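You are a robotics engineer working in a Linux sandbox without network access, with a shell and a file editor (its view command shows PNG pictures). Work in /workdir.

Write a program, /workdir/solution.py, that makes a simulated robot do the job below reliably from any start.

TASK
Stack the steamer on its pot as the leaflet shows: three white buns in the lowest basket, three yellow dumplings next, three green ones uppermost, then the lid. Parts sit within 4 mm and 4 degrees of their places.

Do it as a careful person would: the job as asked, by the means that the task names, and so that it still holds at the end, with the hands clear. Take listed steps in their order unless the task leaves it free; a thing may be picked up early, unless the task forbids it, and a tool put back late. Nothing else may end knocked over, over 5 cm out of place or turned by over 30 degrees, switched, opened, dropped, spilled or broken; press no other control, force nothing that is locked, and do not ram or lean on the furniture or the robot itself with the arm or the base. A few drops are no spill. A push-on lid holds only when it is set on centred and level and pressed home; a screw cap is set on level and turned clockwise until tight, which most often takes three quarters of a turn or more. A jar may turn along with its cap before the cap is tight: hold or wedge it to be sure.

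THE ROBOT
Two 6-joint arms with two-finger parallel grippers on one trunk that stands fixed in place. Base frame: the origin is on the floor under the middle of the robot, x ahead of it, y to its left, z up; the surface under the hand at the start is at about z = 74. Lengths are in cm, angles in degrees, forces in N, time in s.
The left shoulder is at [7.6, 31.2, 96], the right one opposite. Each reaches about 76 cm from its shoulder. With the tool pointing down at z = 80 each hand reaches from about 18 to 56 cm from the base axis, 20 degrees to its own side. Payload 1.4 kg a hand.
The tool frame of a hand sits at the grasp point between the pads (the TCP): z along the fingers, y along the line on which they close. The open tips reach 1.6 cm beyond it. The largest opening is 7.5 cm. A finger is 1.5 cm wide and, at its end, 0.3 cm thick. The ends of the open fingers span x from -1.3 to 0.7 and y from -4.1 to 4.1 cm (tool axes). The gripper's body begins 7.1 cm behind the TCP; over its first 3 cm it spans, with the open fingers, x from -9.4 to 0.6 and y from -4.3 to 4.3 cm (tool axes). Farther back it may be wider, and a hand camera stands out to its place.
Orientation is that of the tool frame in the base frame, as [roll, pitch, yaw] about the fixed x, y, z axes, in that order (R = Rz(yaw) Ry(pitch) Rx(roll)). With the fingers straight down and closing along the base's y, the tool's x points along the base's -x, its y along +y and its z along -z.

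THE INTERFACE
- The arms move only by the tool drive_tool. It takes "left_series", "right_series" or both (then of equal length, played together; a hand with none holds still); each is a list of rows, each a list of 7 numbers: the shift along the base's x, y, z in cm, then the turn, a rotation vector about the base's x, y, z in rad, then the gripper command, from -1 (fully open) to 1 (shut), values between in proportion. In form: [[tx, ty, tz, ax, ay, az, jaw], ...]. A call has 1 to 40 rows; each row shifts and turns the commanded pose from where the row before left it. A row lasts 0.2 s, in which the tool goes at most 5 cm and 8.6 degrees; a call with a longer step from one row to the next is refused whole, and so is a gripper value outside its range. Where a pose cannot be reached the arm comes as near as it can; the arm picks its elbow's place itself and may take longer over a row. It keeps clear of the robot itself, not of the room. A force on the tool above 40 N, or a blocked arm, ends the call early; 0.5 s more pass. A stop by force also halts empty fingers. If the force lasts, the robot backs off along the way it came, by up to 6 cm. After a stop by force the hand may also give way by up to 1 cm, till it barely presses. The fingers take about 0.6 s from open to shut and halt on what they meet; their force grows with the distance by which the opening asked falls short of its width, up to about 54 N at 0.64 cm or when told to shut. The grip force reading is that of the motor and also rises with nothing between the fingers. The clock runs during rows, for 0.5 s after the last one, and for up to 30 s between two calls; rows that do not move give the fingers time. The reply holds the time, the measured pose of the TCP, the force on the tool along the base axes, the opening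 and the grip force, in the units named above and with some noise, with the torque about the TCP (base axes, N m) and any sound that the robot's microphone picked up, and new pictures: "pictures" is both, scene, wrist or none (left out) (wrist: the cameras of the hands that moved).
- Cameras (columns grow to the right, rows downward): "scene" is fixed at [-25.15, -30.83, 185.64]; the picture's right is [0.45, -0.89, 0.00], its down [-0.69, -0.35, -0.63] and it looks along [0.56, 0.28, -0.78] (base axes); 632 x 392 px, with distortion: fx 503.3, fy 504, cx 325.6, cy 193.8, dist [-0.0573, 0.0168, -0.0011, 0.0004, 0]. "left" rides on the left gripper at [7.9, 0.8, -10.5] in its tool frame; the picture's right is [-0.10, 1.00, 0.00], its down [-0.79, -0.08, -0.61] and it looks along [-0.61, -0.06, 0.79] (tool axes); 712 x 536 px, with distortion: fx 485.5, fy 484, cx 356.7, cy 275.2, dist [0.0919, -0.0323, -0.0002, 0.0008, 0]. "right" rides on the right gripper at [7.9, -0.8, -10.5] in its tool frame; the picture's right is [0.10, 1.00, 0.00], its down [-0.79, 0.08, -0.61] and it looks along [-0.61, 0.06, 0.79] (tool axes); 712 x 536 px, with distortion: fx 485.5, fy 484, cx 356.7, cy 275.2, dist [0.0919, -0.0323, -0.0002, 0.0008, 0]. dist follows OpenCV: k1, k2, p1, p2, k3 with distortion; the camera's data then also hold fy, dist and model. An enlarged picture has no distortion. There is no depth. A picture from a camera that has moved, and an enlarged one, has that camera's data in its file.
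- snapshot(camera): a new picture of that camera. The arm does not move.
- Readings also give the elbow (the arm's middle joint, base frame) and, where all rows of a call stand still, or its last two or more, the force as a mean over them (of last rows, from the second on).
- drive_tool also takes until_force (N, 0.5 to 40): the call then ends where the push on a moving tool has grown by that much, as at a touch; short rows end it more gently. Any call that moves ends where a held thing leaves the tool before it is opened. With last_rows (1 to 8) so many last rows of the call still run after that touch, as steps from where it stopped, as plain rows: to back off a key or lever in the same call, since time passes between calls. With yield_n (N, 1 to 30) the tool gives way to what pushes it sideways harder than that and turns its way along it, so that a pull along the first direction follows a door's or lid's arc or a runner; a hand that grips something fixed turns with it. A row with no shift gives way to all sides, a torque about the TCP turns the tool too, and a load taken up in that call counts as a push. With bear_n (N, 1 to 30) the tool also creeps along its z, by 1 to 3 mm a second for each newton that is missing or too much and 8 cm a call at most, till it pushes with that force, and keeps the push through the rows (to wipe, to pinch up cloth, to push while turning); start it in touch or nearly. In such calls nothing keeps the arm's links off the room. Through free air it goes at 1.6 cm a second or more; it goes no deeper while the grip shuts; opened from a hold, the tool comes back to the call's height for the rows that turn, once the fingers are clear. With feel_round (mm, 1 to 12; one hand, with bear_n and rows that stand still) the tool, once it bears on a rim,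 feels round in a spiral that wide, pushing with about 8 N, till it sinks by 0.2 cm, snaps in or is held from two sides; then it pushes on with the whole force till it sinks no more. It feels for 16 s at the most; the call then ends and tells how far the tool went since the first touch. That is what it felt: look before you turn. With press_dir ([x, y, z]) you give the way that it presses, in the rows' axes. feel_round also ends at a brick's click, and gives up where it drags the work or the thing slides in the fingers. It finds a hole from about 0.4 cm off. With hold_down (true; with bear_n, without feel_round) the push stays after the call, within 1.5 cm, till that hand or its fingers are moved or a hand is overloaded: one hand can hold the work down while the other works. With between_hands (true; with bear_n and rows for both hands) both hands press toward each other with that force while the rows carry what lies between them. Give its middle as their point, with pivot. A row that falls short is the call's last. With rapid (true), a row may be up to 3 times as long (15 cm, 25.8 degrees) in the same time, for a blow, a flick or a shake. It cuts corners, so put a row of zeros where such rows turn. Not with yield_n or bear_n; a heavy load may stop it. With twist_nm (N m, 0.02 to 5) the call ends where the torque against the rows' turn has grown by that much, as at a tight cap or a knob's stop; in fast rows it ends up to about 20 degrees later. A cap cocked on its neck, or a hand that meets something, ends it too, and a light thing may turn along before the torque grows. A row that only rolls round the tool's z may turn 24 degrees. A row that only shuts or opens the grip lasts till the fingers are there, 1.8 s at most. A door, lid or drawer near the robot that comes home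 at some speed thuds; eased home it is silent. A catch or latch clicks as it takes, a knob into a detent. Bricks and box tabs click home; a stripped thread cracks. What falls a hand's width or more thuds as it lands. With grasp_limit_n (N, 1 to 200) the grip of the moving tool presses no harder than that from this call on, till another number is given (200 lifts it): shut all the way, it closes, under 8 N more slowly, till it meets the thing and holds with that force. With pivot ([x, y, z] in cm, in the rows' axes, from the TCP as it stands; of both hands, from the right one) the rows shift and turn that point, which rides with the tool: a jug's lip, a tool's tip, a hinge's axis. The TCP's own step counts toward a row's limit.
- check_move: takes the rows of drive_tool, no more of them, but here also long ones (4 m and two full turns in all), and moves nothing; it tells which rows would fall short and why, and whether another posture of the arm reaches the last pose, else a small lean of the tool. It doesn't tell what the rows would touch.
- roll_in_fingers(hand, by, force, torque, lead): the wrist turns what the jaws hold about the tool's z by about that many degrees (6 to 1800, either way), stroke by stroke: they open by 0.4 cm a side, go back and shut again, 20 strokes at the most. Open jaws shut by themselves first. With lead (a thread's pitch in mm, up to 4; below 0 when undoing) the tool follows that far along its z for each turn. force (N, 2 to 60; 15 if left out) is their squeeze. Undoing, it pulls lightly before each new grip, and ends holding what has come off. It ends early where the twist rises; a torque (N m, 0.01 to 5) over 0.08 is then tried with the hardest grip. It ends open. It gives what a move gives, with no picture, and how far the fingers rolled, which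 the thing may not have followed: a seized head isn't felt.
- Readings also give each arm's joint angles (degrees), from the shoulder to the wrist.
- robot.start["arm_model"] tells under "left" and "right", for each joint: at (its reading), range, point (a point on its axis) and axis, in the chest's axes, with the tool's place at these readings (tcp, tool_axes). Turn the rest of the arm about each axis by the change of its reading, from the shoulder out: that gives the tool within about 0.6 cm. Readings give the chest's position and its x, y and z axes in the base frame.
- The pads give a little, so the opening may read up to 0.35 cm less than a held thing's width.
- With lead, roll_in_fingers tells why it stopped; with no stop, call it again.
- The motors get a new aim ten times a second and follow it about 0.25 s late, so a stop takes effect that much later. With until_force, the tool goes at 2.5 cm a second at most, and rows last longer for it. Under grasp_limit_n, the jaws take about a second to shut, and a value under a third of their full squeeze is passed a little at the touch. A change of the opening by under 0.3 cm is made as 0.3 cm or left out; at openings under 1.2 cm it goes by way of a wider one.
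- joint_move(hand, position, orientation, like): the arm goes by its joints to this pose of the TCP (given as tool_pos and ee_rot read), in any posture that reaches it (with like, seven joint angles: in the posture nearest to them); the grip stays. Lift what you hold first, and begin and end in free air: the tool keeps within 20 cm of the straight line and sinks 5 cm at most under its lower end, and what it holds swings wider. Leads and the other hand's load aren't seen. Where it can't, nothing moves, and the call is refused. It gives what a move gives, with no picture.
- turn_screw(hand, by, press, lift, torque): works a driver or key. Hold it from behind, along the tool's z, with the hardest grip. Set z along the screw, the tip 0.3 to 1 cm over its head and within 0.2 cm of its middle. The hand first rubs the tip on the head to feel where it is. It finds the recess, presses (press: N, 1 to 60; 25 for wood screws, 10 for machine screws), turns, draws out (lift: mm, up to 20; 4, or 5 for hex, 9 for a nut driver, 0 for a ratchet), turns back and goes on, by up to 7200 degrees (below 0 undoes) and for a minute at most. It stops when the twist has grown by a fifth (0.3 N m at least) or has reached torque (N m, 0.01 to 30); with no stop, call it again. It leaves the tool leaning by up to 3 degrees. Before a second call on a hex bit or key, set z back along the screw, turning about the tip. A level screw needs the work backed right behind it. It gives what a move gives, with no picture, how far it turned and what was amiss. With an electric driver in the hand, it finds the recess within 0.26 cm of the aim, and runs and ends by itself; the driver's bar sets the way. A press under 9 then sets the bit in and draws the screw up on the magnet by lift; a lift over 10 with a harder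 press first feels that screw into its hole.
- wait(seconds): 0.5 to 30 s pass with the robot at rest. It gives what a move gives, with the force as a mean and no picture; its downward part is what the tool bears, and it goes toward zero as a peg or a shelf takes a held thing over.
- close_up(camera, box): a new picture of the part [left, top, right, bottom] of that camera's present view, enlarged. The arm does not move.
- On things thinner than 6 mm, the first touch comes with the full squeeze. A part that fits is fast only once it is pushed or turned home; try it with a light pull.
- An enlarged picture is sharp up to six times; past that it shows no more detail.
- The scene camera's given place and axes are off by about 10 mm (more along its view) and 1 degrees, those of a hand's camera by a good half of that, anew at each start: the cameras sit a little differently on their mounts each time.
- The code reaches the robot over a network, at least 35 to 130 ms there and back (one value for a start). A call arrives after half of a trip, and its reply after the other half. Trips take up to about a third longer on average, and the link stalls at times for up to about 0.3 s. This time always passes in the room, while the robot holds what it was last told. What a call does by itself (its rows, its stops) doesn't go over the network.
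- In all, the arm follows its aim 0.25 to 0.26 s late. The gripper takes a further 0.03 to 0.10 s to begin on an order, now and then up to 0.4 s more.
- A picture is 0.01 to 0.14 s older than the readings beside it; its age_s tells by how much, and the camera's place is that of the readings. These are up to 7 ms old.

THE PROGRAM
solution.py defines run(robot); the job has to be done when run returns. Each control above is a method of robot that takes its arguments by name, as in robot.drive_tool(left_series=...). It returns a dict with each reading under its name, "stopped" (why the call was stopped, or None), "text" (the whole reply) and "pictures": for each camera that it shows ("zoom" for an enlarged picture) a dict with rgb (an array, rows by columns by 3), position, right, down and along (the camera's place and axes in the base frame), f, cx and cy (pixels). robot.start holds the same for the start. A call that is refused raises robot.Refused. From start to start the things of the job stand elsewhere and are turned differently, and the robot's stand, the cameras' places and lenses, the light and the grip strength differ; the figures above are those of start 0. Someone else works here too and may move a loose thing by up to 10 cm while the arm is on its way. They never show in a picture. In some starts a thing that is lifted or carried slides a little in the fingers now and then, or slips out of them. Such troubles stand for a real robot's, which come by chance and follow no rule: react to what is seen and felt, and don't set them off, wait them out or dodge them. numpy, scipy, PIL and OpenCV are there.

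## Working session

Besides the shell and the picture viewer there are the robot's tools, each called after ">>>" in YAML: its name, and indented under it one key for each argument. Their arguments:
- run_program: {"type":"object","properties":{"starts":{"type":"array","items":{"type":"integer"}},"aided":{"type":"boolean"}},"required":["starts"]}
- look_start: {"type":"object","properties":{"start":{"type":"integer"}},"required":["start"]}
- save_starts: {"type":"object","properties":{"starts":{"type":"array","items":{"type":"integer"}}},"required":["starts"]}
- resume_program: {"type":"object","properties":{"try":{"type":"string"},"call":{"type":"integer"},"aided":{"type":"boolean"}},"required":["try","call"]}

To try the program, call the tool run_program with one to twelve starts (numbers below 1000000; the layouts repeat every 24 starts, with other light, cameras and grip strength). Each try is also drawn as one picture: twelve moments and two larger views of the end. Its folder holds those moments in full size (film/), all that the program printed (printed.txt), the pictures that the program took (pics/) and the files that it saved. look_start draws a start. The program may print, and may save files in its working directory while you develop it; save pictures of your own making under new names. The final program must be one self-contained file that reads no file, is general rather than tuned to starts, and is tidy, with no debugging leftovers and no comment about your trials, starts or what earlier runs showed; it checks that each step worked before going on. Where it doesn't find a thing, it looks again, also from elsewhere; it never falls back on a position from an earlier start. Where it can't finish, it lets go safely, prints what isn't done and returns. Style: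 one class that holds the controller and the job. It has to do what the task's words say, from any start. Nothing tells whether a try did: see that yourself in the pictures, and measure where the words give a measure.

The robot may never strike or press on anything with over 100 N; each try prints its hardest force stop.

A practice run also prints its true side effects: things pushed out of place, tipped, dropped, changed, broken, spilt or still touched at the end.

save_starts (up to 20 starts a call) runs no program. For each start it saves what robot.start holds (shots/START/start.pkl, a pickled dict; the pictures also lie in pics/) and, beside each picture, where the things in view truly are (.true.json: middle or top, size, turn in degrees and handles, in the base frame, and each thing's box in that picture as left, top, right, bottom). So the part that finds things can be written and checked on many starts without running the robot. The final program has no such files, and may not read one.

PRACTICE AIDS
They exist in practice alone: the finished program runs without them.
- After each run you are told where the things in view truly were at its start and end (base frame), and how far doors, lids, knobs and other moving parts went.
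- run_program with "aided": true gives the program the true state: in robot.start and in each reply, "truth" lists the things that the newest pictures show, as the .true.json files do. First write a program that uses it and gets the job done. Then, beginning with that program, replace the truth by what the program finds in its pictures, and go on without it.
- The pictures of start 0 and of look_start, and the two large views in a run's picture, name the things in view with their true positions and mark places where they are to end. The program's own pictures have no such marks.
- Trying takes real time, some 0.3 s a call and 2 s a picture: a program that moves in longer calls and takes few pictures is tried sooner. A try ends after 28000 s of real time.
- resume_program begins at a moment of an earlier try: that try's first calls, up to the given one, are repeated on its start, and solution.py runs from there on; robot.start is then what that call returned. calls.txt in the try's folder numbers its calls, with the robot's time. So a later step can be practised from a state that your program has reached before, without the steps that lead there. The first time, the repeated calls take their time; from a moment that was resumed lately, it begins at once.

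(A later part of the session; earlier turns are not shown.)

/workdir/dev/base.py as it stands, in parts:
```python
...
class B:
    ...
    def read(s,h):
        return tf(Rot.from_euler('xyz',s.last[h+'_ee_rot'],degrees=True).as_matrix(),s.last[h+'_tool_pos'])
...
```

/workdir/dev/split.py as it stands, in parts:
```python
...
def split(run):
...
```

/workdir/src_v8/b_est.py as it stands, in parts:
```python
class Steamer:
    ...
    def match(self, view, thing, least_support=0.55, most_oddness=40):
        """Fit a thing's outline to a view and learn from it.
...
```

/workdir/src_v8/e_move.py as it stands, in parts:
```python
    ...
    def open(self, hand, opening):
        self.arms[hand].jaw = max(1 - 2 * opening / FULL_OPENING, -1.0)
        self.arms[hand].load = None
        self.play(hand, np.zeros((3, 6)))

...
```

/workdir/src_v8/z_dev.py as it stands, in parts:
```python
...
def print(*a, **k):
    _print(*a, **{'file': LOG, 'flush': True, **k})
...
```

```bash
cd /workdir && cat src/z_dev.py; cat dev/ana.py; cat dev/feel.py; cat dev/brief.py; ls runs | tail -5; ls runs/036*
```

```text
# ======================================================================== DEV
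import pickle, time, traceback
np.set_printoptions(precision=2, suppress=True, linewidth=190)
KIND = {'steamer pot': 'pot', 'steamer basket': 'basket', 'steamer lid': 'lid', 'pork bun': 'bun', 'shumai dumpling': 'shumai', 'cabbage dumpling': 'green'}
LOG = open('dev.log', 'w')
def log(*a):
    print(*a, file=LOG, flush=True)
_print = print
def print(*a, **k):
    _print(*a, **{'file': LOG, 'flush': True, **k})
def overlay(v):
    im = v.rgb[..., ::-1].copy()
    cs, _ = cv2.findContours(v.clear, cv2.RETR_LIST, cv2.CHAIN_APPROX_SIMPLE); cv2.drawContours(im, cs, -1, (255, 128, 0), 1)
    for th, sup, odd, n, px, f in getattr(v, 'log', []):
        for u, k in zip(px, f): cv2.circle(im, tuple((u * 16).astype(int).tolist()), 14, (0, 0, 255) if k else (255, 0, 255), -1, cv2.LINE_AA, 4)
        cv2.putText(im, '%s %.2f %.0f' % (th.kind[:2], sup, odd), tuple((px.mean(0) - (35, 0)).astype(int).tolist()), 0, .5, (255, 0, 0) if sup > .55 and odd < 40 else (0, 255, 255), 2)
    return im
EV = []
def pack(S, x):
    if isinstance(x, list): return [pack(S, y) for y in x]
    if isinstance(x, dict): return {k: pack(S, y) for k, y in x.items()}
    if isinstance(x, Record):
        if hasattr(x, 'soft'): return ('view', x.n)
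        if hasattr(x, 'part'): return ('thing', x.id)
        if hasattr(x, 'below'): return ('slot', [i for i, o in enumerate(S.slots) if o is x][0])
        return ('record', dict(x.__dict__))
    return x
def op(name):
    def method(self, *a):
        self.depth += 1; packed = [pack(self, x) for x in a] if self.depth == 1 else None
        try: return getattr(Show, name)(self, *a)
        finally:
            self.depth -= 1
            if not self.depth: EV.append(('op', self.robot.n, name, packed, None if name == 'assume' else {t.id: (t.kind, self.place(t), t.hand) for t in self.things}))
    return method
class Spy:
    def __init__(s, robot):
        s.r = robot; s.start = robot.start; s.Refused = robot.Refused; s.n = 0; s.truth = None; s.clock = 0; s.last = robot.start
    def __getattr__(s, name):
        def call(**k):
            r = getattr(s.r, name)(**k); s.n += 1
            if name == 'snapshot': s.truth = r.get('truth')
            if r.get('truth'): EV.append(('truth', s.n, name, [(KIND.get(t['name'], t['name']), *t['centre'], t.get('yaw', 0), t.get('tilt', 0)) for t in r['truth']]))
            if 'left_grip_force' in r: EV.append(('feel', s.n, r['clock'], {h: (r[h + '_gripper_width'], r[h + '_grip_force'], *r[h + '_wrist_force']) for h in HANDS}))
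            if r.get('stopped') or 'heard' in r.get('text', '').lower() or 'sound' in r.get('text', '').lower(): print('EVENT', s.n, r.get('stopped'), [l for l in r['text'].split('\n') if 'sound' in l.lower() or 'heard' in l.lower()])
            if 'clock' in r: s.clock = r['clock']; s.last = r
            return r
        return call
class Show(Steamer):
    shots = 0; moves = []; depth = 0; ids = 0
    def add(self, *a):
        t = super().add(*a); self.ids += 1; t.id = self.ids; return t
    pot = property(lambda self: self.base.thing)
    def develop(self, hand, picture):
        v = super().develop(hand, picture); v.rgb = np.asarray(picture['rgb']); v.truth = self.robot.truth; v.n = self.robot.n
        EV.append(('view', v.n, hand, {k: x for k, x in picture.items() if k != 'rgb'})); return v
    def true_of(self, v, th):
        c = [t for t in v.truth or [] if KIND.get(t['name']) == th.kind]
        mid = apply(self.pose(th), [(0, 0, SHAPES[th.kind].height / 2)])[0]
        if not c: return None, mid
        t = min(c, key=lambda t: norm(np.array(t['centre']) - mid - getattr(self, 'gauge', 0)))
        return (t if norm(np.array(t['centre']) - mid) < 6 else None), mid
    def study(self, v):
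        v.log = []
        super().study(v)
        if self.pot is not None:
            im = overlay(v); cv2.imwrite('v%03d.jpg' % v.n, im, [cv2.IMWRITE_JPEG_QUALITY, 85])
            s = []
            t, mid = self.true_of(v, self.pot)
            if t: self.gauge = np.array(t['centre']) - mid
            for th, sup, odd, n, px, f in v.log:
                x = '%s%s %.2f/%.0f' % (th.kind[:2], '*' if th.hand else '', sup, odd) + ('' if any(th is o for o in v.seen) else ' MISS')
                t, mid = self.true_of(v, th)
                if t and (th.hand or norm(mid[:2] - self.place(self.pot)[:2]) < 8 or norm(mid - self.tool(v.hand)[:3, 3]) < 10):
                    x += ' e%s tl%.0f/%s' % ((mid + getattr(self, 'gauge', 0) - t['centre']).round(2), np.degrees(np.arccos(min(1, self.pose(th)[2, 2]))), t['tilt'])
                    s.append(x)
                elif 'MISS' in x or not v.truth and th.hand: s.append(x)
            for b, ang, share, cnt in getattr(v, 'slats', []):
                t, mid = self.true_of(v, b)
                rd = bearing(self.pose(b)[:3, :3] @ level(ang))
                s.append('sl%s %.1f sh%.2f n%d est %.1f' % ('*' if b.hand else '', wrap(rd - (t['yaw'] if t else self.handles), 180), share, cnt, wrap(self.slat_bearing(b) - (t['yaw'] if t else self.handles), 180)))
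            v.slats = []
            print('   look', v.n, v.hand[0], 't%.0f' % self.robot.clock, len(v.seen), '|', ' | '.join(s))
        return v
    def drive(self, hand, path, pace):
        q0 = self.posture[hand].joints; a0 = self.arms[hand].aim
        super().drive(hand, path, pace)
        self.moves.append(dict(hand=hand, q0=q0, a0=a0, path=np.array(path), q=self.posture[hand].joints, aim=self.arms[hand].aim, n=self.robot.n, load=self.arms[hand].load and self.arms[hand].load.kind, held=self.arms[hand].load and self.own_pose(self.arms[hand].load)))
    def settle(self, hand, goal, tolerance, point=(0, 0, 0), **k):
        def err(): return step(self.tool(hand, joints=self.sunk(hand, goal, point) if k.get('hovering') else None) @ frame(point), goal @ frame(point))
        n = self.robot.n; e0 = err()
        ok = super().settle(hand, goal, tolerance, point, **k)
        print('   settle' + 'H' * k.get('hovering', 0), self.robot.n, ok, self.robot.n - n, e0, '->', err())
        return ok
    def take_pot(self, views):
        super().take_pot(views); print('handles %.1f' % self.handles)
class Dev(Show):
    def is_right(self, slot):
        return super().is_right(slot) or NO_MENDING
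NO_MENDING = False
for name in ('assume', 'study', 'take_stock', 'take_pot', 'find_board', 'discover', 'take_up', 'hand_over', 'loosen', 'lose', 'seat'): setattr(Dev, name, op(name))
def run(robot):
    S = Dev(Spy(robot)); t0 = time.process_time()
    try:
        EXPERIMENT(S) if 'EXPERIMENT' in globals() else S.run()
    except Exception:
        print(traceback.format_exc()); _print(traceback.format_exc()[-600:])
    pickle.dump(S.moves, open('moves.pkl', 'wb'))
    start = {k: x for k, x in robot.start.items() if k != 'pictures'}; start['pictures'] = {c: {k: x for k, x in p.items() if k != 'rgb'} for c, p in robot.start['pictures'].items()}
    pickle.dump((start, EV), open('events.pkl', 'wb'))
    print('END', S.robot.n, S.robot.clock)
    _print('calls', S.robot.n, 'clock', S.robot.clock, 'cpu %.0f' % (time.process_time() - t0))
import sys,pickle,glob,numpy as np
from numpy.linalg import norm
np.set_printoptions(precision=2,suppress=True,linewidth=200)
IDEAL=np.array([(63.3,3.9)])+3.65*np.array([(np.cos(a),np.sin(a)) for a in np.radians([-45,75,195])])
def load(run): return pickle.load(open(f'/workdir/runs/{run}/events.pkl','rb'))
def final(run):
    start,EV=load(run); out=[]
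    last={}
    for e in EV:
        if e[0]=='truth':
            for k in ('bun','shumai','green','basket','lid'):
                ts=[t for t in e[3] if t[0]==k and norm(np.array(t[1:3])-(63.3,3.9))<7]
                for t in ts:
                    if k in('basket','lid'): last[k,round((t[3]-82.1)/5)]=t
                    elif abs(t[3]-{'bun':82.1,'shumai':87,'green':92}[k])<.6: last[k,norm(IDEAL-t[1:3],axis=1).argmin()]=t
    s=''
    for L,k in enumerate(('bun','shumai','green')):
        b=last.get(('basket',L))
        if not b: continue
        o=np.array(b[1:3])-(63.3,3.9); s+=' B%.2f'%norm(o)
        for i in range(3):
            t=last.get((k,i))
            if t:
                d=np.array(t[1:3])-IDEAL[i]; s+=' %s(%+.2f,%+.2f)%s%s'%(k[0],*d,'!' if max(norm(d),norm(d-o))>.35 else ' ','T%d'%t[5] if t[5]>3 else '')
            else: s+=' -'
    print(run[9:].ljust(3),s)
if __name__=='__main__':
    for d in sorted(glob.glob(f'/workdir/runs/{sys.argv[1]}_*')): final(d.split('/')[-1])
from ana import *
run,lo,hi=sys.argv[1],int(sys.argv[2]),int(sys.argv[3])
start,EV=load(run)
for e in EV:
    if e[0]=='feel' and lo<=e[1]<=hi: print(e[1],e[2],e[3]['left'],e[3]['right'])
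import sys,re
run=sys.argv[1]; lo=int(sys.argv[2]) if len(sys.argv)>2 else 0; hi=int(sys.argv[3]) if len(sys.argv)>3 else 10**9
mode=sys.argv[4] if len(sys.argv)>4 else 'b'
n=0
for l in open(f'/workdir/runs/{run}/dev.log'):
    m=re.match(r'\s+(look|settleH?) (\d+)',l)
    if m: n=int(m.group(2))
    if not lo<=n<=hi: continue
    l=re.sub(r' +',' ',l.rstrip()).replace('[ ','[').replace(' ]',']')
    if mode=='b':
        if re.match(r' (look|route|viewpoint|setting)|discover',l): continue
        if l.startswith(' settle') and 'True' in l: continue
        print(n,l[:170])
    elif mode=='m':
        if re.match(r' (route|viewpoint)|discover',l): continue
        if l.startswith(' look'):
            p=l.split(' | '); l=' | '.join([p[0]]+[x for x in p[1:] if '*' in x and not x.startswith('sl') or 'MISS' in x])
        print(l[:220])
    else: print(l[:330])
038_start0
039_start1
039_start2
039_start4
039_start7
runs/036_start52:
calls.txt
dev.log
events.pkl
film
film.png
moves.pkl
pics
printed.txt
solution.py
v047.jpg
v051.jpg
v060.jpg
v064.jpg
v068.jpg
v075.jpg
v079.jpg
v089.jpg
v091.jpg
v095.jpg
v105.jpg
v108.jpg
v114.jpg
v121.jpg
v125.jpg
v132.jpg
v136.jpg
v141.jpg
v146.jpg
v148.jpg
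v164.jpg
v168.jpg
v176.jpg
v182.jpg
v184.jpg
v203.jpg
v207.jpg
v211.jpg
v216.jpg
v218.jpg
v231.jpg
v235.jpg
v242.jpg
v245.jpg
v257.jpg
v259.jpg
v263.jpg
v268.jpg
v275.jpg
v279.jpg
v286.jpg
v289.jpg
v294.jpg
v299.jpg
v301.jpg
v313.jpg
v316.jpg
v321.jpg
v326.jpg
v328.jpg
v332.jpg
v334.jpg
v348.jpg
v352.jpg
v358.jpg
v363.jpg
v365.jpg
v369.jpg
v371.jpg
v386.jpg
v390.jpg
v397.jpg
v401.jpg
v407.jpg
v412.jpg
v414.jpg
v425.jpg
v429.jpg
v436.jpg
v439.jpg
v451.jpg
v453.jpg
v456.jpg
v463.jpg
v470.jpg
v474.jpg
v481.jpg
v484.jpg
v489.jpg
v495.jpg
v497.jpg
v509.jpg
v512.jpg
v517.jpg
v522.jpg
v524.jpg
v539.jpg
v542.jpg
v547.jpg
v553.jpg
v555.jpg
v565.jpg
v569.jpg
v577.jpg
v580.jpg
v589.jpg
v591.jpg
v594.jpg
v599.jpg
v606.jpg
v608.jpg

runs/036_start53:
calls.txt
dev.log
events.pkl
film
film.png
moves.pkl
pics
printed.txt
solution.py
v047.jpg
v050.jpg
v059.jpg
v061.jpg
v064.jpg
v070.jpg
v077.jpg
v081.jpg
v088.jpg
v091.jpg
v096.jpg
v101.jpg
v103.jpg
v117.jpg
v120.jpg
v127.jpg
v132.jpg
v134.jpg
v148.jpg
v152.jpg
v160.jpg
v166.jpg
v168.jpg
v177.jpg
v181.jpg
v185.jpg
v189.jpg
v196.jpg
v199.jpg
v203.jpg
v208.jpg
v210.jpg
v226.jpg
v230.jpg
v237.jpg
v240.jpg
v250.jpg
v252.jpg
v256.jpg
v261.jpg
v268.jpg
v272.jpg
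v279.jpg
v283.jpg
v288.jpg
v293.jpg
v295.jpg
v307.jpg
v310.jpg
v316.jpg
v322.jpg
v324.jpg
v336.jpg
v339.jpg
v345.jpg
v350.jpg
v352.jpg
v364.jpg
v368.jpg
v375.jpg
v378.jpg
v388.jpg
v390.jpg
v393.jpg
v396.jpg
v403.jpg
v407.jpg
v414.jpg
v417.jpg
v422.jpg
v427.jpg
v429.jpg
v441.jpg
v444.jpg
v450.jpg
v455.jpg
v457.jpg
v476.jpg
v480.jpg
v490.jpg
v496.jpg
v498.jpg
v512.jpg
v516.jpg
v524.jpg
v527.jpg
v537.jpg
v539.jpg
v543.jpg
v547.jpg
v554.jpg
v556.jpg

runs/036_start54:
calls.txt
dev.log
events.pkl
film
film.png
moves.pkl
pics
printed.txt
solution.py
v047.jpg
v051.jpg
v063.jpg
v065.jpg
v069.jpg
v073.jpg
v076.jpg
v082.jpg
v089.jpg
v093.jpg
v100.jpg
v103.jpg
v111.jpg
v116.jpg
v118.jpg
v131.jpg
v134.jpg
v139.jpg
v144.jpg
v146.jpg
v163.jpg
v166.jpg
v171.jpg
v176.jpg
v178.jpg
v189.jpg
v193.jpg
v198.jpg
v205.jpg
v209.jpg
v219.jpg
v221.jpg
v225.jpg
v230.jpg
v237.jpg
v241.jpg
v248.jpg
v251.jpg
v256.jpg
v261.jpg
v263.jpg
v276.jpg
v279.jpg
v285.jpg
v290.jpg
v292.jpg
v305.jpg
v308.jpg
v313.jpg
v318.jpg
v320.jpg
v332.jpg
v336.jpg
v343.jpg
v346.jpg
v356.jpg
v358.jpg
v362.jpg
v369.jpg
v376.jpg
v380.jpg
v387.jpg
v390.jpg
v398.jpg
v403.jpg
v405.jpg
v418.jpg
v422.jpg
v427.jpg
v432.jpg
v434.jpg
v448.jpg
v452.jpg
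v462.jpg
v468.jpg
v470.jpg
v481.jpg
v485.jpg
v492.jpg
v495.jpg
v501.jpg
v506.jpg
v508.jpg
v520.jpg
v524.jpg
v531.jpg
v534.jpg
v545.jpg
v547.jpg
v552.jpg
v556.jpg
v563.jpg
v567.jpg

runs/036_start55:
calls.txt
dev.log
events.pkl
film
film.png
moves.pkl
pics
printed.txt
solution.py
v047.jpg
v051.jpg
v061.jpg
v063.jpg
v067.jpg
v073.jpg
v080.jpg
v084.jpg
v092.jpg
v096.jpg
v106.jpg
v111.jpg
v113.jpg
v127.jpg
v130.jpg
v136.jpg
v142.jpg
v144.jpg
v156.jpg
v159.jpg
v164.jpg
v169.jpg
v171.jpg
v194.jpg
v198.jpg
v202.jpg
v207.jpg
v215.jpg
v218.jpg
v232.jpg
v234.jpg
v239.jpg
v245.jpg
v252.jpg
v256.jpg
v263.jpg
v267.jpg
v272.jpg
v277.jpg
v279.jpg
v294.jpg
v297.jpg
v303.jpg
v308.jpg
v310.jpg
v323.jpg
v326.jpg
v332.jpg
v339.jpg
v343.jpg
v348.jpg
v352.jpg
v356.jpg
v363.jpg
v367.jpg
v373.jpg
v378.jpg
v380.jpg
v397.jpg
v401.jpg
v408.jpg
v411.jpg
v421.jpg
v425.jpg
v429.jpg
v436.jpg
v440.jpg
v451.jpg
v453.jpg
v457.jpg
v462.jpg
v469.jpg
v473.jpg
v480.jpg
v486.jpg
v490.jpg
v495.jpg
v497.jpg
v512.jpg
v516.jpg
v522.jpg
v527.jpg
v529.jpg
v546.jpg
v549.jpg
v557.jpg
v563.jpg
v565.jpg
v581.jpg
v585.jpg
v593.jpg
v597.jpg
v610.jpg
v612.jpg
v615.jpg
v624.jpg
v627.jpg
v634.jpg
v641.jpg
v645.jpg

runs/036_start56:
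calls.txt
dev.log
events.pkl
film
film.png
moves.pkl
pics
printed.txt
solution.py
v047.jpg
v051.jpg
v060.jpg
v062.jpg
v066.jpg
v072.jpg
v079.jpg
v084.jpg
v091.jpg
v094.jpg
v102.jpg
v109.jpg
v111.jpg
v127.jpg
v130.jpg
v135.jpg
v140.jpg
v142.jpg
v158.jpg
v163.jpg
v167.jpg
v171.jpg
v175.jpg
v179.jpg
v184.jpg
v188.jpg
v194.jpg
v199.jpg
v201.jpg
v214.jpg
v218.jpg
v225.jpg
v229.jpg
v241.jpg
v243.jpg
v246.jpg
v250.jpg
v257.jpg
v261.jpg
v268.jpg
v271.jpg
v279.jpg
v284.jpg
v286.jpg
v306.jpg
v309.jpg
v315.jpg
v322.jpg
v324.jpg
v339.jpg
v342.jpg
v348.jpg
v354.jpg
v356.jpg
v362.jpg
v364.jpg
v378.jpg
v383.jpg
v390.jpg
v393.jpg
v399.jpg
v404.jpg
v406.jpg
v416.jpg
v419.jpg
v423.jpg
v428.jpg
v430.jpg
v441.jpg
v445.jpg
v453.jpg
v457.jpg
v470.jpg
v472.jpg
v476.jpg
v483.jpg
v486.jpg
v496.jpg
v498.jpg
v502.jpg
v507.jpg
v514.jpg
v518.jpg
v525.jpg
v529.jpg
v534.jpg
v539.jpg
v541.jpg
v554.jpg
v557.jpg
v563.jpg
v569.jpg
v571.jpg
v589.jpg
v593.jpg
v603.jpg
v609.jpg
v611.jpg
v622.jpg
v626.jpg
v634.jpg
v637.jpg
v647.jpg
v649.jpg
v653.jpg
v657.jpg
v664.jpg
v668.jpg

runs/036_start57:
calls.txt
dev.log
events.pkl
film
film.png
moves.pkl
pics
printed.txt
solution.py
v047.jpg
v051.jpg
v062.jpg
v064.jpg
v067.jpg
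v076.jpg
v083.jpg
v087.jpg
v094.jpg
v097.jpg
v102.jpg
v107.jpg
v109.jpg
v123.jpg
v127.jpg
v133.jpg
v138.jpg
v140.jpg
v157.jpg
v161.jpg
v166.jpg
v172.jpg
v174.jpg
v186.jpg
v191.jpg
v196.jpg
v200.jpg
v208.jpg
v212.jpg
v222.jpg
v224.jpg
v229.jpg
v233.jpg
v240.jpg
v244.jpg
v251.jpg
v254.jpg
v261.jpg
v266.jpg
v268.jpg
v283.jpg
v286.jpg
v291.jpg
v296.jpg
v298.jpg
v313.jpg
v316.jpg
v321.jpg
v326.jpg
v328.jpg
v340.jpg
v344.jpg
v352.jpg
v355.jpg
v362.jpg
v367.jpg
v369.jpg
v381.jpg
v385.jpg
v392.jpg
v395.jpg
v405.jpg
v407.jpg
v410.jpg
v414.jpg
v421.jpg
v425.jpg
v432.jpg
v436.jpg
v442.jpg
v447.jpg
v449.jpg
v464.jpg
v467.jpg
v472.jpg
v478.jpg
v480.jpg
v492.jpg
v495.jpg
v502.jpg
v508.jpg
v510.jpg
v520.jpg
v524.jpg
v531.jpg
v534.jpg
v543.jpg
v545.jpg
v549.jpg
v553.jpg
v560.jpg
v564.jpg

runs/036_start58:
calls.txt
dev.log
events.pkl
film
film.png
moves.pkl
pics
printed.txt
solution.py
v047.jpg
v051.jpg
v062.jpg
v064.jpg
v068.jpg
v073.jpg
v080.jpg
v084.jpg
v092.jpg
v095.jpg
v100.jpg
v105.jpg
v107.jpg
v121.jpg
v124.jpg
v129.jpg
v134.jpg
v136.jpg
v152.jpg
v156.jpg
v161.jpg
v166.jpg
v168.jpg
v183.jpg
v187.jpg
v194.jpg
v197.jpg
v208.jpg
v210.jpg
v214.jpg
v222.jpg
v229.jpg
v233.jpg
v240.jpg
v243.jpg
v248.jpg
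v253.jpg
v255.jpg
v268.jpg
v273.jpg
v278.jpg
v284.jpg
v286.jpg
v308.jpg
v311.jpg
v316.jpg
v321.jpg
v323.jpg
v341.jpg
v345.jpg
v352.jpg
v355.jpg
v365.jpg
v367.jpg
v370.jpg
v375.jpg
v382.jpg
v386.jpg
v393.jpg
v396.jpg
v403.jpg
v408.jpg
v410.jpg
v423.jpg
v427.jpg
v432.jpg
v437.jpg
v439.jpg
v454.jpg
v458.jpg
v464.jpg
v469.jpg
v471.jpg
v483.jpg
v487.jpg
v494.jpg
v497.jpg
v509.jpg
v511.jpg
v514.jpg
v521.jpg
v528.jpg
v532.jpg

runs/036_start59:
calls.txt
dev.log
events.pkl
film
film.png
moves.pkl
pics
printed.txt
solution.py
v047.jpg
v051.jpg
v062.jpg
v064.jpg
v067.jpg
v072.jpg
v079.jpg
v083.jpg
v090.jpg
v094.jpg
v099.jpg
v104.jpg
v106.jpg
v121.jpg
v126.jpg
v130.jpg
v134.jpg
v138.jpg
v142.jpg
v149.jpg
v153.jpg
v159.jpg
v164.jpg
v166.jpg
v180.jpg
v185.jpg
v190.jpg
v196.jpg
v198.jpg
v212.jpg
v217.jpg
v221.jpg
v228.jpg
v232.jpg
v242.jpg
v244.jpg
v248.jpg
v256.jpg
v263.jpg
v267.jpg
v274.jpg
v277.jpg
v282.jpg
v287.jpg
v289.jpg
v302.jpg
v306.jpg
v312.jpg
v317.jpg
v319.jpg
v332.jpg
v335.jpg
v340.jpg
v345.jpg
v347.jpg
v356.jpg
v360.jpg
v367.jpg
v370.jpg
v380.jpg
v382.jpg
v387.jpg
v394.jpg
v401.jpg
v405.jpg
v412.jpg
v415.jpg
v420.jpg
v427.jpg
v429.jpg
v443.jpg
v446.jpg
v452.jpg
v457.jpg
v459.jpg
v471.jpg
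v474.jpg
v479.jpg
v484.jpg
v486.jpg
v490.jpg
v492.jpg
v504.jpg
v508.jpg
v516.jpg
v519.jpg
v530.jpg
v532.jpg
v536.jpg
v541.jpg
v548.jpg
v552.jpg

runs/036_start60:
calls.txt
dev.log
events.pkl
film
film.png
moves.pkl
pics
printed.txt
solution.py
v047.jpg
v051.jpg
v067.jpg
v069.jpg
v073.jpg
v078.jpg
v081.jpg
v086.jpg
v093.jpg
v097.jpg
v104.jpg
v108.jpg
v113.jpg
v118.jpg
v120.jpg
v140.jpg
v144.jpg
v149.jpg
v156.jpg
v158.jpg
v173.jpg
v176.jpg
v181.jpg
v186.jpg
v188.jpg
v205.jpg
v209.jpg
v214.jpg
v221.jpg
v225.jpg
v230.jpg
v235.jpg
v237.jpg
v247.jpg
v251.jpg
v256.jpg
v263.jpg
v266.jpg
v274.jpg
v279.jpg
v281.jpg
v296.jpg
v300.jpg
v305.jpg
v312.jpg
v315.jpg
v320.jpg
v325.jpg
v327.jpg
v344.jpg
v348.jpg
v355.jpg
v359.jpg
v365.jpg
v370.jpg
v372.jpg
v392.jpg
v396.jpg
v403.jpg
v408.jpg
v410.jpg
v429.jpg
v433.jpg
v438.jpg
v442.jpg
v446.jpg
v455.jpg
v459.jpg
v467.jpg
v474.jpg
v476.jpg
v480.jpg
v482.jpg
v496.jpg
v500.jpg
v505.jpg
v513.jpg
v517.jpg
v527.jpg
v529.jpg
v533.jpg
v537.jpg
v544.jpg
v548.jpg
v553.jpg
v557.jpg
v572.jpg
v574.jpg
v579.jpg
v588.jpg
v595.jpg
v599.jpg
v606.jpg
v610.jpg
v619.jpg
v625.jpg
v627.jpg
v644.jpg
v648.jpg
v654.jpg
v660.jpg
v662.jpg
v677.jpg
v681.jpg
v688.jpg
v693.jpg
v695.jpg
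v706.jpg
v710.jpg
v717.jpg
v722.jpg
v727.jpg
v732.jpg
v734.jpg
v747.jpg
v751.jpg
v758.jpg
v762.jpg
v774.jpg
v776.jpg
v782.jpg
v787.jpg
v790.jpg
v794.jpg
v801.jpg
v805.jpg
v812.jpg
v817.jpg
v823.jpg
v828.jpg
v830.jpg
v847.jpg
v851.jpg
v859.jpg
v866.jpg
v868.jpg
v881.jpg
v884.jpg
v891.jpg
v896.jpg
v898.jpg
v916.jpg
v920.jpg
v927.jpg
v930.jpg
v942.jpg
v944.jpg
v949.jpg
v957.jpg
v960.jpg
v965.jpg
v968.jpg
v972.jpg
v975.jpg
v979.jpg
v986.jpg
v990.jpg

runs/036_start61:
calls.txt
dev.log
events.pkl
film
film.png
moves.pkl
pics
printed.txt
solution.py
v047.jpg
v051.jpg
v061.jpg
v063.jpg
v067.jpg
v072.jpg
v079.jpg
v083.jpg
v090.jpg
v093.jpg
v098.jpg
v103.jpg
v105.jpg
v121.jpg
v124.jpg
v130.jpg
v135.jpg
v137.jpg
v158.jpg
v161.jpg
v166.jpg
v171.jpg
v173.jpg
v184.jpg
v188.jpg
v192.jpg
v196.jpg
v203.jpg
v207.jpg
v221.jpg
v223.jpg
v227.jpg
v231.jpg
v238.jpg
v242.jpg
v249.jpg
v253.jpg
v258.jpg
v263.jpg
v265.jpg
v286.jpg
v289.jpg
v295.jpg
v300.jpg
v302.jpg
v314.jpg
v318.jpg
v323.jpg
v329.jpg
v331.jpg
v344.jpg
v349.jpg
v357.jpg
v360.jpg
v371.jpg
v373.jpg
v376.jpg
v381.jpg
v388.jpg
v392.jpg
v399.jpg
v402.jpg
v407.jpg
v412.jpg
v414.jpg
v425.jpg
v429.jpg
v436.jpg
v441.jpg
v443.jpg
v458.jpg
v461.jpg
v467.jpg
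v473.jpg
v475.jpg
v488.jpg
v492.jpg
v499.jpg
v502.jpg
v512.jpg
v514.jpg
v517.jpg
v521.jpg
v528.jpg
v532.jpg

runs/036_start62:
calls.txt
dev.log
events.pkl
film
film.png
moves.pkl
pics
printed.txt
solution.py
v047.jpg
v050.jpg
v061.jpg
v063.jpg
v068.jpg
v072.jpg
v079.jpg
v083.jpg
v090.jpg
v094.jpg
v102.jpg
v107.jpg
v109.jpg
v127.jpg
v131.jpg
v137.jpg
v143.jpg
v145.jpg
v164.jpg
v167.jpg
v172.jpg
v178.jpg
v180.jpg
v197.jpg
v202.jpg
v209.jpg
v212.jpg
v223.jpg
v228.jpg
v230.jpg
v242.jpg
v246.jpg
v250.jpg
v257.jpg
v261.jpg
v271.jpg
v273.jpg
v279.jpg
v284.jpg
v291.jpg
v295.jpg
v302.jpg
v305.jpg
v311.jpg
v316.jpg
v318.jpg
v332.jpg
v335.jpg
v341.jpg
v346.jpg
v348.jpg
v363.jpg
v366.jpg
v371.jpg
v376.jpg
v378.jpg
v394.jpg
v398.jpg
v405.jpg
v408.jpg
v417.jpg
v419.jpg
v422.jpg
v429.jpg
v436.jpg
v440.jpg
v447.jpg
v451.jpg
v456.jpg
v461.jpg
v463.jpg
v478.jpg
v481.jpg
v487.jpg
v496.jpg
v498.jpg
v511.jpg
v515.jpg
v521.jpg
v527.jpg
v529.jpg
v544.jpg
v548.jpg
v555.jpg
v559.jpg
v567.jpg
v569.jpg
v573.jpg
v578.jpg
v585.jpg
v589.jpg

runs/036_start63:
calls.txt
dev.log
events.pkl
film
film.png
moves.pkl
pics
printed.txt
solution.py
v047.jpg
v050.jpg
v061.jpg
v063.jpg
v067.jpg
v071.jpg
v078.jpg
v082.jpg
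v089.jpg
v092.jpg
v101.jpg
v106.jpg
v108.jpg
v123.jpg
v126.jpg
v132.jpg
v137.jpg
v139.jpg
v155.jpg
v159.jpg
v166.jpg
v171.jpg
v173.jpg
v192.jpg
v197.jpg
v204.jpg
v207.jpg
v218.jpg
v220.jpg
v224.jpg
v229.jpg
v236.jpg
v240.jpg
v247.jpg
v251.jpg
v257.jpg
v262.jpg
v264.jpg
v278.jpg
v281.jpg
v287.jpg
v292.jpg
v294.jpg
v309.jpg
v312.jpg
v319.jpg
v324.jpg
v326.jpg
v336.jpg
v341.jpg
v348.jpg
v354.jpg
v361.jpg
v366.jpg
v368.jpg
v383.jpg
v387.jpg
v394.jpg
v397.jpg
v407.jpg
v409.jpg
v413.jpg
v417.jpg
v424.jpg
v428.jpg
v435.jpg
v439.jpg
v444.jpg
v449.jpg
v451.jpg
v466.jpg
v470.jpg
v475.jpg
v480.jpg
v482.jpg
v496.jpg
v499.jpg
v508.jpg
v513.jpg
v515.jpg
v528.jpg
v532.jpg
v537.jpg
v545.jpg
v548.jpg
v557.jpg
v559.jpg
v564.jpg
v574.jpg
v581.jpg
v585.jpg
```

```bash
cd /workdir/dev && cat > fs.py <<'EOF'
import sys,re,glob,numpy as np
np.set_printoptions(precision=2,suppress=True,linewidth=200)
rows=[]
for b in sys.argv[1:]:
  for d in sorted(glob.glob(f'/workdir/runs/{b}_*')):
    L=open(d+'/dev.log').read().split('\n')
    for i,l in enumerate(L):
        if l.startswith('   gap'):
            # find following plain settle
            for j in range(i+1,min(i+6,len(L))):
                m=re.match(r'\s+settle (\d+) (\w+) (\d+) \[(.*)\] -> \[(.*)\]',L[j])
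                if m:
                    rows.append((d[-11:],int(m[1]),m[2],int(m[3]),np.array(m[4].split(),float),np.array(m[5].split(),float),float(l.split()[3]))); break
print(len(rows),'acted',sum(r[3]>0 for r in rows),'failed',sum(r[2]=='False' for r in rows))
for r in rows:
    if r[3]>1 or r[2]=='False': print(r[0],r[1],r[2],r[3],r[4][:3],r[5][:3],r[6])
one=[r for r in rows if r[3]==1]
print('one-step', len(one), np.abs([r[4][:3] for r in one]).mean(0), np.abs([r[5][:3] for r in one]).mean(0))
z=np.array([r[4][:3] for r in rows]); print('before: mean',z.mean(0),'std',z.std(0),'pct xy',np.percentile(np.hypot(z[:,0],z[:,1]),[50,75,90,95,99]),'z',np.percentile(z[:,2],[1,5,25,50,75,95,99]))
EOF
python fs.py 035 036
```

```text
234 acted 60 failed 23
035_start27 277 False 3 [-1.14  0.52 -1.07] [-0.84  0.39 -0.75] 0.59
035_start27 432 False 3 [0.18 0.09 0.6 ] [0.15 0.07 0.18] 0.8
035_start36 120 True 2 [-0.1   0.03 -0.32] [-0.04 -0.06  0.02] 0.0
035_start36 165 True 2 [-0.16 -0.08 -0.29] [0.09 0.06 0.06] 0.0
035_start36 293 False 3 [ 0.01 -0.01  0.34] [ 0.04  0.02 -0.1 ] 0.4
035_start36 498 False 3 [-0.2   0.07 -0.16] [-0.13  0.12 -0.09] 0.0
035_start36 627 True 2 [-0.31  0.12  0.09] [-0.05  0.11  0.05] 0.4
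035_start39 181 False 3 [ 0.14 -0.01  0.52] [-0.47  0.28 -0.81] 0.4
035_start43 469 True 2 [ 0.02 -0.06  0.47] [-0.06 -0.02 -0.03] 0.55
035_start44 178 True 2 [ 0.07 -0.04  0.48] [-0.07  0.05 -0.26] 0.4
035_start45 389 True 2 [ 0.13 -0.01  0.38] [0.01 0.03 0.01] 0.4
035_start45 420 True 2 [0.03 0.01 0.31] [-0.01  0.02  0.24] 0.4
035_start45 500 False 3 [0.1  0.07 0.32] [-0.11  0.23  0.17] 0.4
035_start48 425 True 2 [-0.22  0.15 -0.07] [-0.07  0.11 -0.03] 0.0
035_start48 613 False 3 [-0.18  0.12 -0.01] [-0.4   0.27 -0.74] 0.8
035_start49 157 False 3 [0.15 0.03 0.11] [0.11 0.08 0.06] 0.4
035_start50 146 False 3 [-0.05  0.05 -0.29] [-0.02 -0.1  -0.26] 0.4
035_start51 145 False 3 [0.2  0.07 0.09] [-0.18 -0.01 -0.28] 0.0
035_start51 297 True 2 [-0.03 -0.   -0.33] [-0.07  0.01 -0.22] 0.0
035_start51 372 False 3 [0.13 0.09 0.65] [0.25 0.19 0.37] 0.8
036_start52 193 False 3 [-0.19 -0.04  0.01] [-0.03  0.12 -0.09] 0.0
036_start52 530 True 2 [ 0.13 -0.06  0.19] [-0.02 -0.04 -0.01] 0.55
036_start53 467 True 2 [-0.05  0.01  0.44] [ 0.02 -0.08  0.02] 0.42
036_start53 505 False 3 [-0.02 -0.    0.49] [-0.01  0.03 -0.2 ] 0.8
036_start54 513 True 2 [ 0.13 -0.01  0.08] [ 0.05  0.01 -0.01] 0.0
036_start55 187 False 3 [-0.18  0.09  0.47] [0.05 0.01 0.07] 0.4
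036_start55 390 False 3 [-0.3   0.19 -0.22] [-0.04  0.03 -0.06] 0.15
036_start55 503 True 2 [-0.19  0.03 -0.11] [-0.06  0.09 -0.11] 0.0
036_start55 537 True 2 [-0.37  0.18 -0.04] [-0.01 -0.01  0.16] 0.55
036_start55 574 True 2 [-0.39  0.16 -0.29] [-0.11  0.02  0.14] 0.55
036_start56 294 False 3 [-0.39  0.21 -0.43] [-0.37  0.19 -0.44] 0.0
036_start57 304 False 3 [-0.03 -0.03 -0.3 ] [-0.04 -0.01 -0.11] 0.0
036_start58 299 False 3 [-0.24  0.1  -0.12] [-0.09  0.11 -0.42] 0.0
036_start58 445 True 2 [ 0.01 -0.01  0.4 ] [ 0.02  0.03 -0.06] 0.55
036_start60 198 False 3 [-0.33  0.13  0.07] [ 0.11 -0.09 -0.21] 0.4
036_start60 337 False 3 [-0.13 -0.06  0.15] [-0.34 -0.02 -1.18] 0.0
036_start60 909 False 3 [-0.39  0.13 -0.06] [-0.14  0.06  0.36] 0.55
036_start62 190 False 3 [ 0.04 -0.04  0.58] [ 0.06 -0.02  0.5 ] 0.8
036_start62 387 False 3 [-0.16  0.05 -0.02] [-0.08  0.03 -0.01] 0.15
036_start62 468 True 2 [-0.2   0.08  0.03] [ 0.03  0.12 -0.07] 0.0
036_start62 537 True 2 [ 0.23 -0.15  0.32] [-0.11  0.11 -0.06] 0.6
one-step 19 [0.1  0.06 0.22] [0.06 0.04 0.14]
before: mean [-0.03  0.01 -0.01] std [0.12 0.07 0.2 ] pct xy [0.07 0.12 0.18 0.24 0.42] z [-0.33 -0.27 -0.13 -0.03  0.1   0.37  0.56]
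```

```bash
cd /workdir/dev && python ana.py 035; python ana.py 036; grep -c "closed" ../runs/03[56]_*/dev.log | tr '\n' ' ' | sed 's#../runs/##g; s#/dev.log##g'
```

```text
25   B0.00 b(+0.02,-0.02)  b(+0.06,-0.13)  b(-0.17,+0.14)  B0.10 s(-0.08,-0.02)  s(-0.04,-0.03)  s(+0.03,+0.24)  B0.22 g(-0.08,+0.08)  g(-0.04,-0.03)  g(-0.17,+0.14) 
27   B1.06 b(+0.62,-1.32)! b(-0.04,+0.17)! b(-0.67,+2.54)!T131 B0.14 - - -
36   B0.22 b(+0.22,+0.18)  b(-0.14,-0.13)  b(-0.07,+0.14)  B0.10 s(+0.02,-0.02)  s(-0.24,-0.03)  s(-0.07,+0.14)  B0.10 g(+0.12,+0.08)  g(-0.24,+0.17)  g(+0.03,+0.04) 
39   B0.14 b(+0.22,+0.08)  b(+0.16,-0.03)  b(+0.03,-0.06)  B0.10 s(+0.12,+0.08)  s(+0.06,+0.07)  s(+0.13,+0.04)  B0.22 g(+0.02,+0.18)  g(+0.06,+0.07)  g(-0.17,-0.06)!
43   B0.00 b(+0.12,+0.08)  b(+0.06,+0.07)  b(-0.07,-0.06)  B0.00 s(-0.08,-0.02)  s(-0.04,-0.13)  s(-0.07,+0.04)  B0.10 g(+0.12,+0.08)  g(+0.06,-0.03)  g(+0.13,-0.06) 
44   B0.00 b(+0.02,+0.18)  b(-0.04,+0.07)  b(+0.03,-0.06)  B0.10 s(+0.12,-0.12)  s(-0.04,+0.17)  s(+0.03,+0.34)  B0.10 g(+0.12,-0.02)  g(+0.06,-0.13)  g(+0.13,+0.04) 
45   B0.76 b(+0.62,-0.12)! b(+1.16,-0.03)! b(+0.63,+0.54)! B0.85 s(+0.52,+0.18)! s(+1.26,+0.17)! s(+0.73,+0.84)! B0.85 g(+0.62,+0.08)! g(+1.26,+0.17)! g(+0.63,+0.64)!
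47   B0.10 b(-0.08,+0.08)  b(+0.06,+0.07)  b(-0.07,+0.04)  B0.14 s(-0.18,-0.02)  s(-0.04,+0.07)  s(-0.07,+0.04)  B0.14 g(-0.08,+0.08)  g(-0.24,-0.03)  g(-0.07,-0.06) 
48   B0.41 b(+0.32,-0.12)  b(+0.16,+0.17)! b(+0.13,-0.16)  B0.30 s(+0.32,-0.02)  s(+0.16,-0.13)  s(+0.23,+0.04)  B0.14 g(+0.12,-0.02)  g(+0.16,-0.03)  g(-0.17,-0.06) 
49   B0.10 b(-0.08,+0.08)  b(-0.14,-0.13)  b(-0.07,-0.06)  B0.00 s(+0.12,+0.08)  s(-0.14,-0.13)  s(+0.13,-0.06)  B0.14 - - -
50   B0.10 b(+0.02,+0.18)  b(+0.06,-0.03)  b(+0.13,-0.06)  B0.10 s(+0.12,+0.18)  s(-0.14,+0.17)  s(+0.03,+0.14)  B0.10 g(+0.12,+0.08)  g(-0.04,+0.17)  g(+0.03,+0.04) 
51   B0.20 b(-0.08,+0.18)  b(+0.16,+0.07)  b(-0.17,+0.14)  B0.14 s(+0.12,+0.18)  s(-0.04,-0.13)  s(-0.07,+0.04)  B0.10 g(-0.18,+0.18)  g(+0.16,-0.13)  g(+0.03,+0.04) 
52   B0.14 b(+0.12,-0.02)  b(-0.04,-0.13)  b(-0.07,+0.14)  B0.10 s(+0.12,-0.02)  s(+0.26,+0.07)  s(-0.07,+0.14)  B0.10 g(-0.08,+0.08)  g(+0.06,+0.17)  g(+0.03,+0.04) 
53   B0.14 b(+0.12,-0.02)  b(+0.06,-0.03)  b(+0.03,-0.06)  B0.10 s(+0.12,-0.02)  s(+0.06,+0.07)  s(+0.13,-0.06)  B0.00 g(+0.02,-0.02)  g(-0.14,+0.17)  g(+0.03,+0.04) 
54   B0.10 b(+0.02,+0.08)  b(-0.24,-0.13)  b(-0.07,-0.06)  B0.00 s(+0.02,-0.02)  s(-0.04,-0.03)  s(+0.03,+0.04)  B0.00 g(+0.12,-0.02)  g(-0.04,+0.07)  g(-0.17,+0.04) 
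55   B0.10 b(-0.18,-0.02)  b(-0.04,+0.07)  b(-0.27,+0.04)  B0.10 s(+0.12,+0.18)  s(-0.04,+0.17)  s(-0.17,+0.24)  B0.14 g(+0.12,-0.02)  g(+0.06,+0.07)  g(-0.17,+0.24)!
56   B0.00 b(+0.02,-0.02)  b(-0.04,-0.23)  b(-0.17,-0.06)  B0.10 s(+0.02,-0.02)  s(+0.16,-0.13)  s(+0.03,+0.14)  B0.10 g(+0.02,+0.18)  g(+0.06,-0.03)  g(-0.07,+0.04) 
57   B0.22 b(+0.02,+0.28)  b(-0.04,+0.17)  b(+0.23,-0.06)  B0.14 s(+0.12,+0.08)  s(-0.04,+0.17)  s(+0.13,+0.04)  B0.00 g(+0.02,-0.02)  g(+0.16,+0.17)  g(-0.07,-0.06) 
58   B0.10 b(+0.02,-0.02)  b(-0.04,-0.13)  b(+0.03,+0.04)  B0.10 s(+0.12,-0.12)  s(+0.06,-0.13)  s(-0.07,+0.04)  B0.10 g(+0.02,+0.08)  g(-0.14,-0.03)  g(-0.07,-0.06) 
59   B0.14 b(+0.22,+0.18)  b(-0.24,-0.03)  b(-0.07,-0.06)  B0.14 s(+0.02,+0.08)  s(-0.14,+0.17)  s(-0.07,+0.04)  B0.10 g(-0.08,+0.18)  g(-0.04,+0.17)  g(-0.07,+0.04) 
60   B0.22 b(+0.22,+0.18)  b(-0.24,+0.27)! b(+0.13,+0.14)  B0.10 s(-0.08,+0.08)  s(-0.14,-0.03)  s(-0.07,+0.24)  B0.22 g(+0.02,+0.08)  g(+0.16,+0.07)  g(-0.07,+0.14) 
61   B0.10 b(+0.02,+0.18)  b(-0.04,+0.17)  b(+0.03,+0.04)  B0.14 s(-0.08,-0.02)  s(+0.16,+0.17)  s(+0.13,+0.04)  B0.10 g(+0.12,+0.08)  g(+0.06,+0.17)  g(-0.27,+0.04) 
62   B0.10 b(+0.02,+0.08)  b(-0.14,+0.17)  b(-0.07,+0.14)  B0.10 s(+0.02,-0.12)  s(+0.06,+0.17)  s(+0.03,+0.14)  B0.14 g(+0.02,-0.02)  g(+0.06,-0.03)  g(+0.03,-0.16) 
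63   B0.00 b(+0.12,-0.12)  b(-0.04,+0.07)  b(+0.03,+0.14)  B0.00 s(+0.02,-0.22)  s(+0.06,-0.03)  s(+0.03,+0.04)  B0.10 g(+0.02,-0.02)  g(+0.06,-0.13)  g(+0.03,-0.06) 
035_start25:15 035_start27:12 035_start36:16 035_start39:14 035_start43:13 035_start44:13 035_start45:19 035_start47:13 035_start48:16 035_start49:9 035_start50:14 035_start51:15 036_start52:15 036_start53:14 036_start54:14 036_start55:15 036_start56:16 036_start57:14 036_start58:13 036_start59:13 036_start60:21 036_start61:13 036_start62:14 036_start63:14 
```

```bash
cd /workdir/dev && ls g*.py && cat g8.py && cat gr11.py && timeout 100 python gr11.py 039 | cut -c1-260 | head -70
```

```text
g0.py
g1.py
g2.py
g3.py
g4.py
g5.py
g6.py
g7.py
g8.py
gauge.py
gr.py
gr10.py
gr11.py
gr2.py
gr3.py
gr4.py
gr5.py
gr6.py
gr7.py
gr8.py
gr9.py
grip.py

def EXPERIMENT(S):
    R = S.robot; out = []
    S.lay_out(); S.survey()
    C = dict(green=3.85, bun=4.45); BACK = dict(green=.62, bun=.7)
    for kind in C:
        order = sorted(S.of_kind(kind), key=lambda t: -S.place(t)[1]); c0 = C[kind]; hands = []
        for hand, thing in (('left', order[0]), ('right', order[2])):
            try:
                grips = body_grip(kind, -SIDE[hand] * np.arange(-12, 80, 6.0), np.array([51, 45, 39, 30])[:, None], 0).reshape(-1, 4, 4)
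                m = S.rate(hand, S.pose(thing) @ grips, 6.3, LIFT, thing); grip = grips[m.argmax()]
                goal = lambda h: S.over(hand, S.pose(thing) @ grip, h)
                S.open(hand, 6.3); S.drive(hand, S.route(hand, S.reach(hand, goal(LIFT))), 4.0); S.look(hand)
                if thing.misses: continue
                S.settle(hand, goal(LIFT), ROUGH, tries=3); S.arms[hand].retreat = LIFT
                S.slide(hand, goal(0.9)); S.look(hand); S.settle(hand, goal(0), GRASPING, hovering=True); S.settle(hand, goal(0), GRASPING)
                hands.append(hand)
            except Setback as s: print(s)
        def go(ws, n, move=0, **k):
            r = R.drive_tool(**{h + '_series': [[0, 0, move * (-1) ** j, 0, 0, 0, max(1 - 2 * ws[h] / 7.5, -1)] for j in range(n)] for h in ws}, **k)
            go.r = r
            return {h: (r[h + '_gripper_width'], r[h + '_grip_force'], bool(r['stopped']), r['clock'], ws[h]) for h in ws}
        live = list(hands)
        for k in range(85):
            if not live: break
            c = [go({h: c0 + S.random.uniform(.55, .9) for h in live}, 1, grasp_limit_n=200)]
            c += [go({h: c0 - BACK[kind] for h in live}, 6, grasp_limit_n=1)]
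            if k % 2: c += [go({h: 0 if c[1][h][0] > c0 - BACK[kind] + .15 else c[1][h][0] - .04 for h in live}, 6, .005)]
            for h in list(live):
                out.append((kind, h, [x[h] for x in c]))
                if min(x[h][0] for x in c) < c0 - 1.0: live.remove(h); go({h: 6.3}, 1)
        go({h: 6.3 for h in hands}, 3, grasp_limit_n=200); S.take_in(go.r)
        pickle.dump(out, open('grips.pkl', 'wb'))
        if kind == 'green':
            for hand in hands:
                S.realign(hand, go.r); S.arms[hand].jaw = 1 - 2 * 6.3 / 7.5; S.withdraw(hand)
            for hand in HANDS: S.park(hand)
import pickle,sys,glob,numpy as np
for d in sorted(glob.glob(f'/workdir/runs/{sys.argv[1]}_*')):
    out=pickle.load(open(d+'/grips.pkl','rb'))
    for key in sorted({o[:2] for o in out}):
        O=[o[2] for o in out if o[:2]==key]
        print(d[-2:],*key,len(O),' '.join('%d%s%s'%(round(c[1][0]*100)%100+100*(c[1][0]>4),'!'*c[1][2],'>%d%s'%(c[2][0]*100,'!'*c[2][2]) if len(c)>2 and(abs(c[2][0]-c[1][0])>.04 or c[2][2]) else '') for c in O))
t1 bun left 85 107 129 129 131 107 109 105 129 89 111 133 136 129 111 107 81 131 107 138 96 129 129 114 136 129 111 133 107 140 111 107 96 98 94 125 109 98 92 116 116 118 92 83 133>383 87 120 98 120 120 105 118 87 140 83 116 94 92 116 76! 92 81 98 96 83 96 76 
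t1 bun right 85 136 127 98 127 129 129 105 98 129 131 116 109 0 133 116 96 98 140 92 96 96 129 94 118 138 98 131 116 109 103 96 118 140 140 138 129 105 136 138 96 138 129 114 136 0 114 118 129 131 133 118 129 131 133 133 136 96 138 140! 114 94 136 136 96 98 12
t1 green left 85 72 74 65 76 41 4! 56 41 63 56 67 70 43 56 59 48 61 72 37 67 41 45 41 63 63 43 45 37 41 54 59 41 39 70 61 63 56 67 59 61 56 59 61 45 76 67 41 63 76 34! 56 78 41 56 37 34! 67 37 41 41 63 65 59 70 32 56 34 39 26 26 67 61 61 45 59 41 41 63 56 30 4
t1 green right 85 72 37 78 52 56 70! 54 74 50 81 56 39 41 54 39 70 54 59 72 54 76 41 74 56 78 78 72 34 76 76 78 72 74 74 59 78 81 72 56 78 72 72 39 78 72 56 76 78 41 83! 74 74 37 78 81 72! 74 74 50 72 74 59 41 74 74 76 76 70 81 74 56 78 81 72 74 37 78 72 54 41
t2 bun left 85 131 114 99 131 114 135 121 124 0 133 133 126 110 114 135 96 128 130 113 99 131 133 134 126 128 112 133 126 0 93 135 0 124 126 92 133 123 98 130 123 95 109 131 133 134 135 92 93 91 93 126 102 124 135 0 133 133 135 109 95 92 124 99 113 126 91 133 
t2 bun right 85 133 134 135 98 130 114 0 133 133 135 98 128 113 117 0 133 134 135 135 98 0 133 134 135 99 113 135 128 130 133 95 0 133 134 99 105 135 98 112 134 99 131 98 102 116 137 102 133 98 131 96 130 131 106 0 98 99 131 98 130 133 133 96 138 140 131 98 13
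t2 green left 85 35 50 36 68 70 72 56! 77 51 37 71! 21! 23! 25! 28 9 21! 21 14 14 16 16 9 21 21 14 5 16 18! 2! 23! 15 16 8 21 21 22 23! 14 16 8 9 12 7 9 4! 7 16 28 19 11 22! 7 9 21 22! 14 23!>291! 23! 14 16 16 28 9 7 16 9 21 12! 7 9 11 14 23!>318! 9 30 30 30 1
t2 green right 83 35 49 61 46 60 71 28! 70 70 43 23! 58! 70! 42! 64 65 35! 42 28 26 68 40 44 58 60 42 72 64 22! 56! 68! 60 71 72 74 57 70 70! 63 25 77 70 61 42 64 51!>337 68 60 63 56 39 53!>295 37 40 42 42!>318 49 51!>351! 42! 44 36 37 40 42 35 37 49 40 2! 44 
t4 bun right 61 114 137 138 138 130 132 116 137 111 114 135 98 94 135 135 110 114 118 130 130 92 134 118 138 130 114 108 130 132 114 62! 126 127 111 132 126 135 129 129 130 132 114 110 94 95 94 135 137 129 113 134 126 97 129 111 114 127 129 130 132 2!
t4 green left 85 81 33 34 76 78 70 71 33 38 79 70 33 34 74 78 68 70 54 66 50 73 66 68 70 71 65 46 50 63 65 50 63 65 66 50 63 65 66 68 30 70 44 57 23! 55 58! 70 62 63 65 57 42 55 34 57 68 60 38 70 39 62 55 39 38 70 70 36 58 60 39 33 55 58 70 62 54 58 34 36 66 3
t4 green right 85 54 49 71 54 66 50 65 74 50 46 76 68 70 71 33 65 66 70 71 65 36 33 38 70 46 49 31 46 68 70 31 71 73 47 50 73 47 42 31 71 65 39 62 46! 60 33! 63 47 60 44 66 58 62 62 46 68 30 46 28 42 46 58 62 46 41 62 38 60 44 66 36 41 63 28 70 44 65 66 42 65 
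t7 bun left 85 119 132 132 109 112! 136! 109 132 106 103!>403! 136 109 122 136 129 112 109 112 116 99>403 132 116 99 106 129 132 132 109 129 132 136 116 112 106 103 116 112 106 109 132 106 96 112 132 109 132 132 136 99 132 106 129 132 116 103 106 129 132 109 9
t7 bun right 10 132 136 106 89 76! 76! 80 80 80 70!>300!
t7 green left 74 56 70 53! 73! 76! 76 70 73 17! 20>287! 10 14 14 23 14 14 27 7 27 10 33 17 27 10 30 30 10 14 37 14 14 14 17 7 20 30 20 20>320! 10 33>337 17 27 10 30 20 14 14 23!>356! 20 30 10 14 23 14 23 17 27 20 10 37 27 20 10 37 10 30 30 10 4 7 20 20 30 20>2
t7 green right 5 73 37 17! 20! 54!
```

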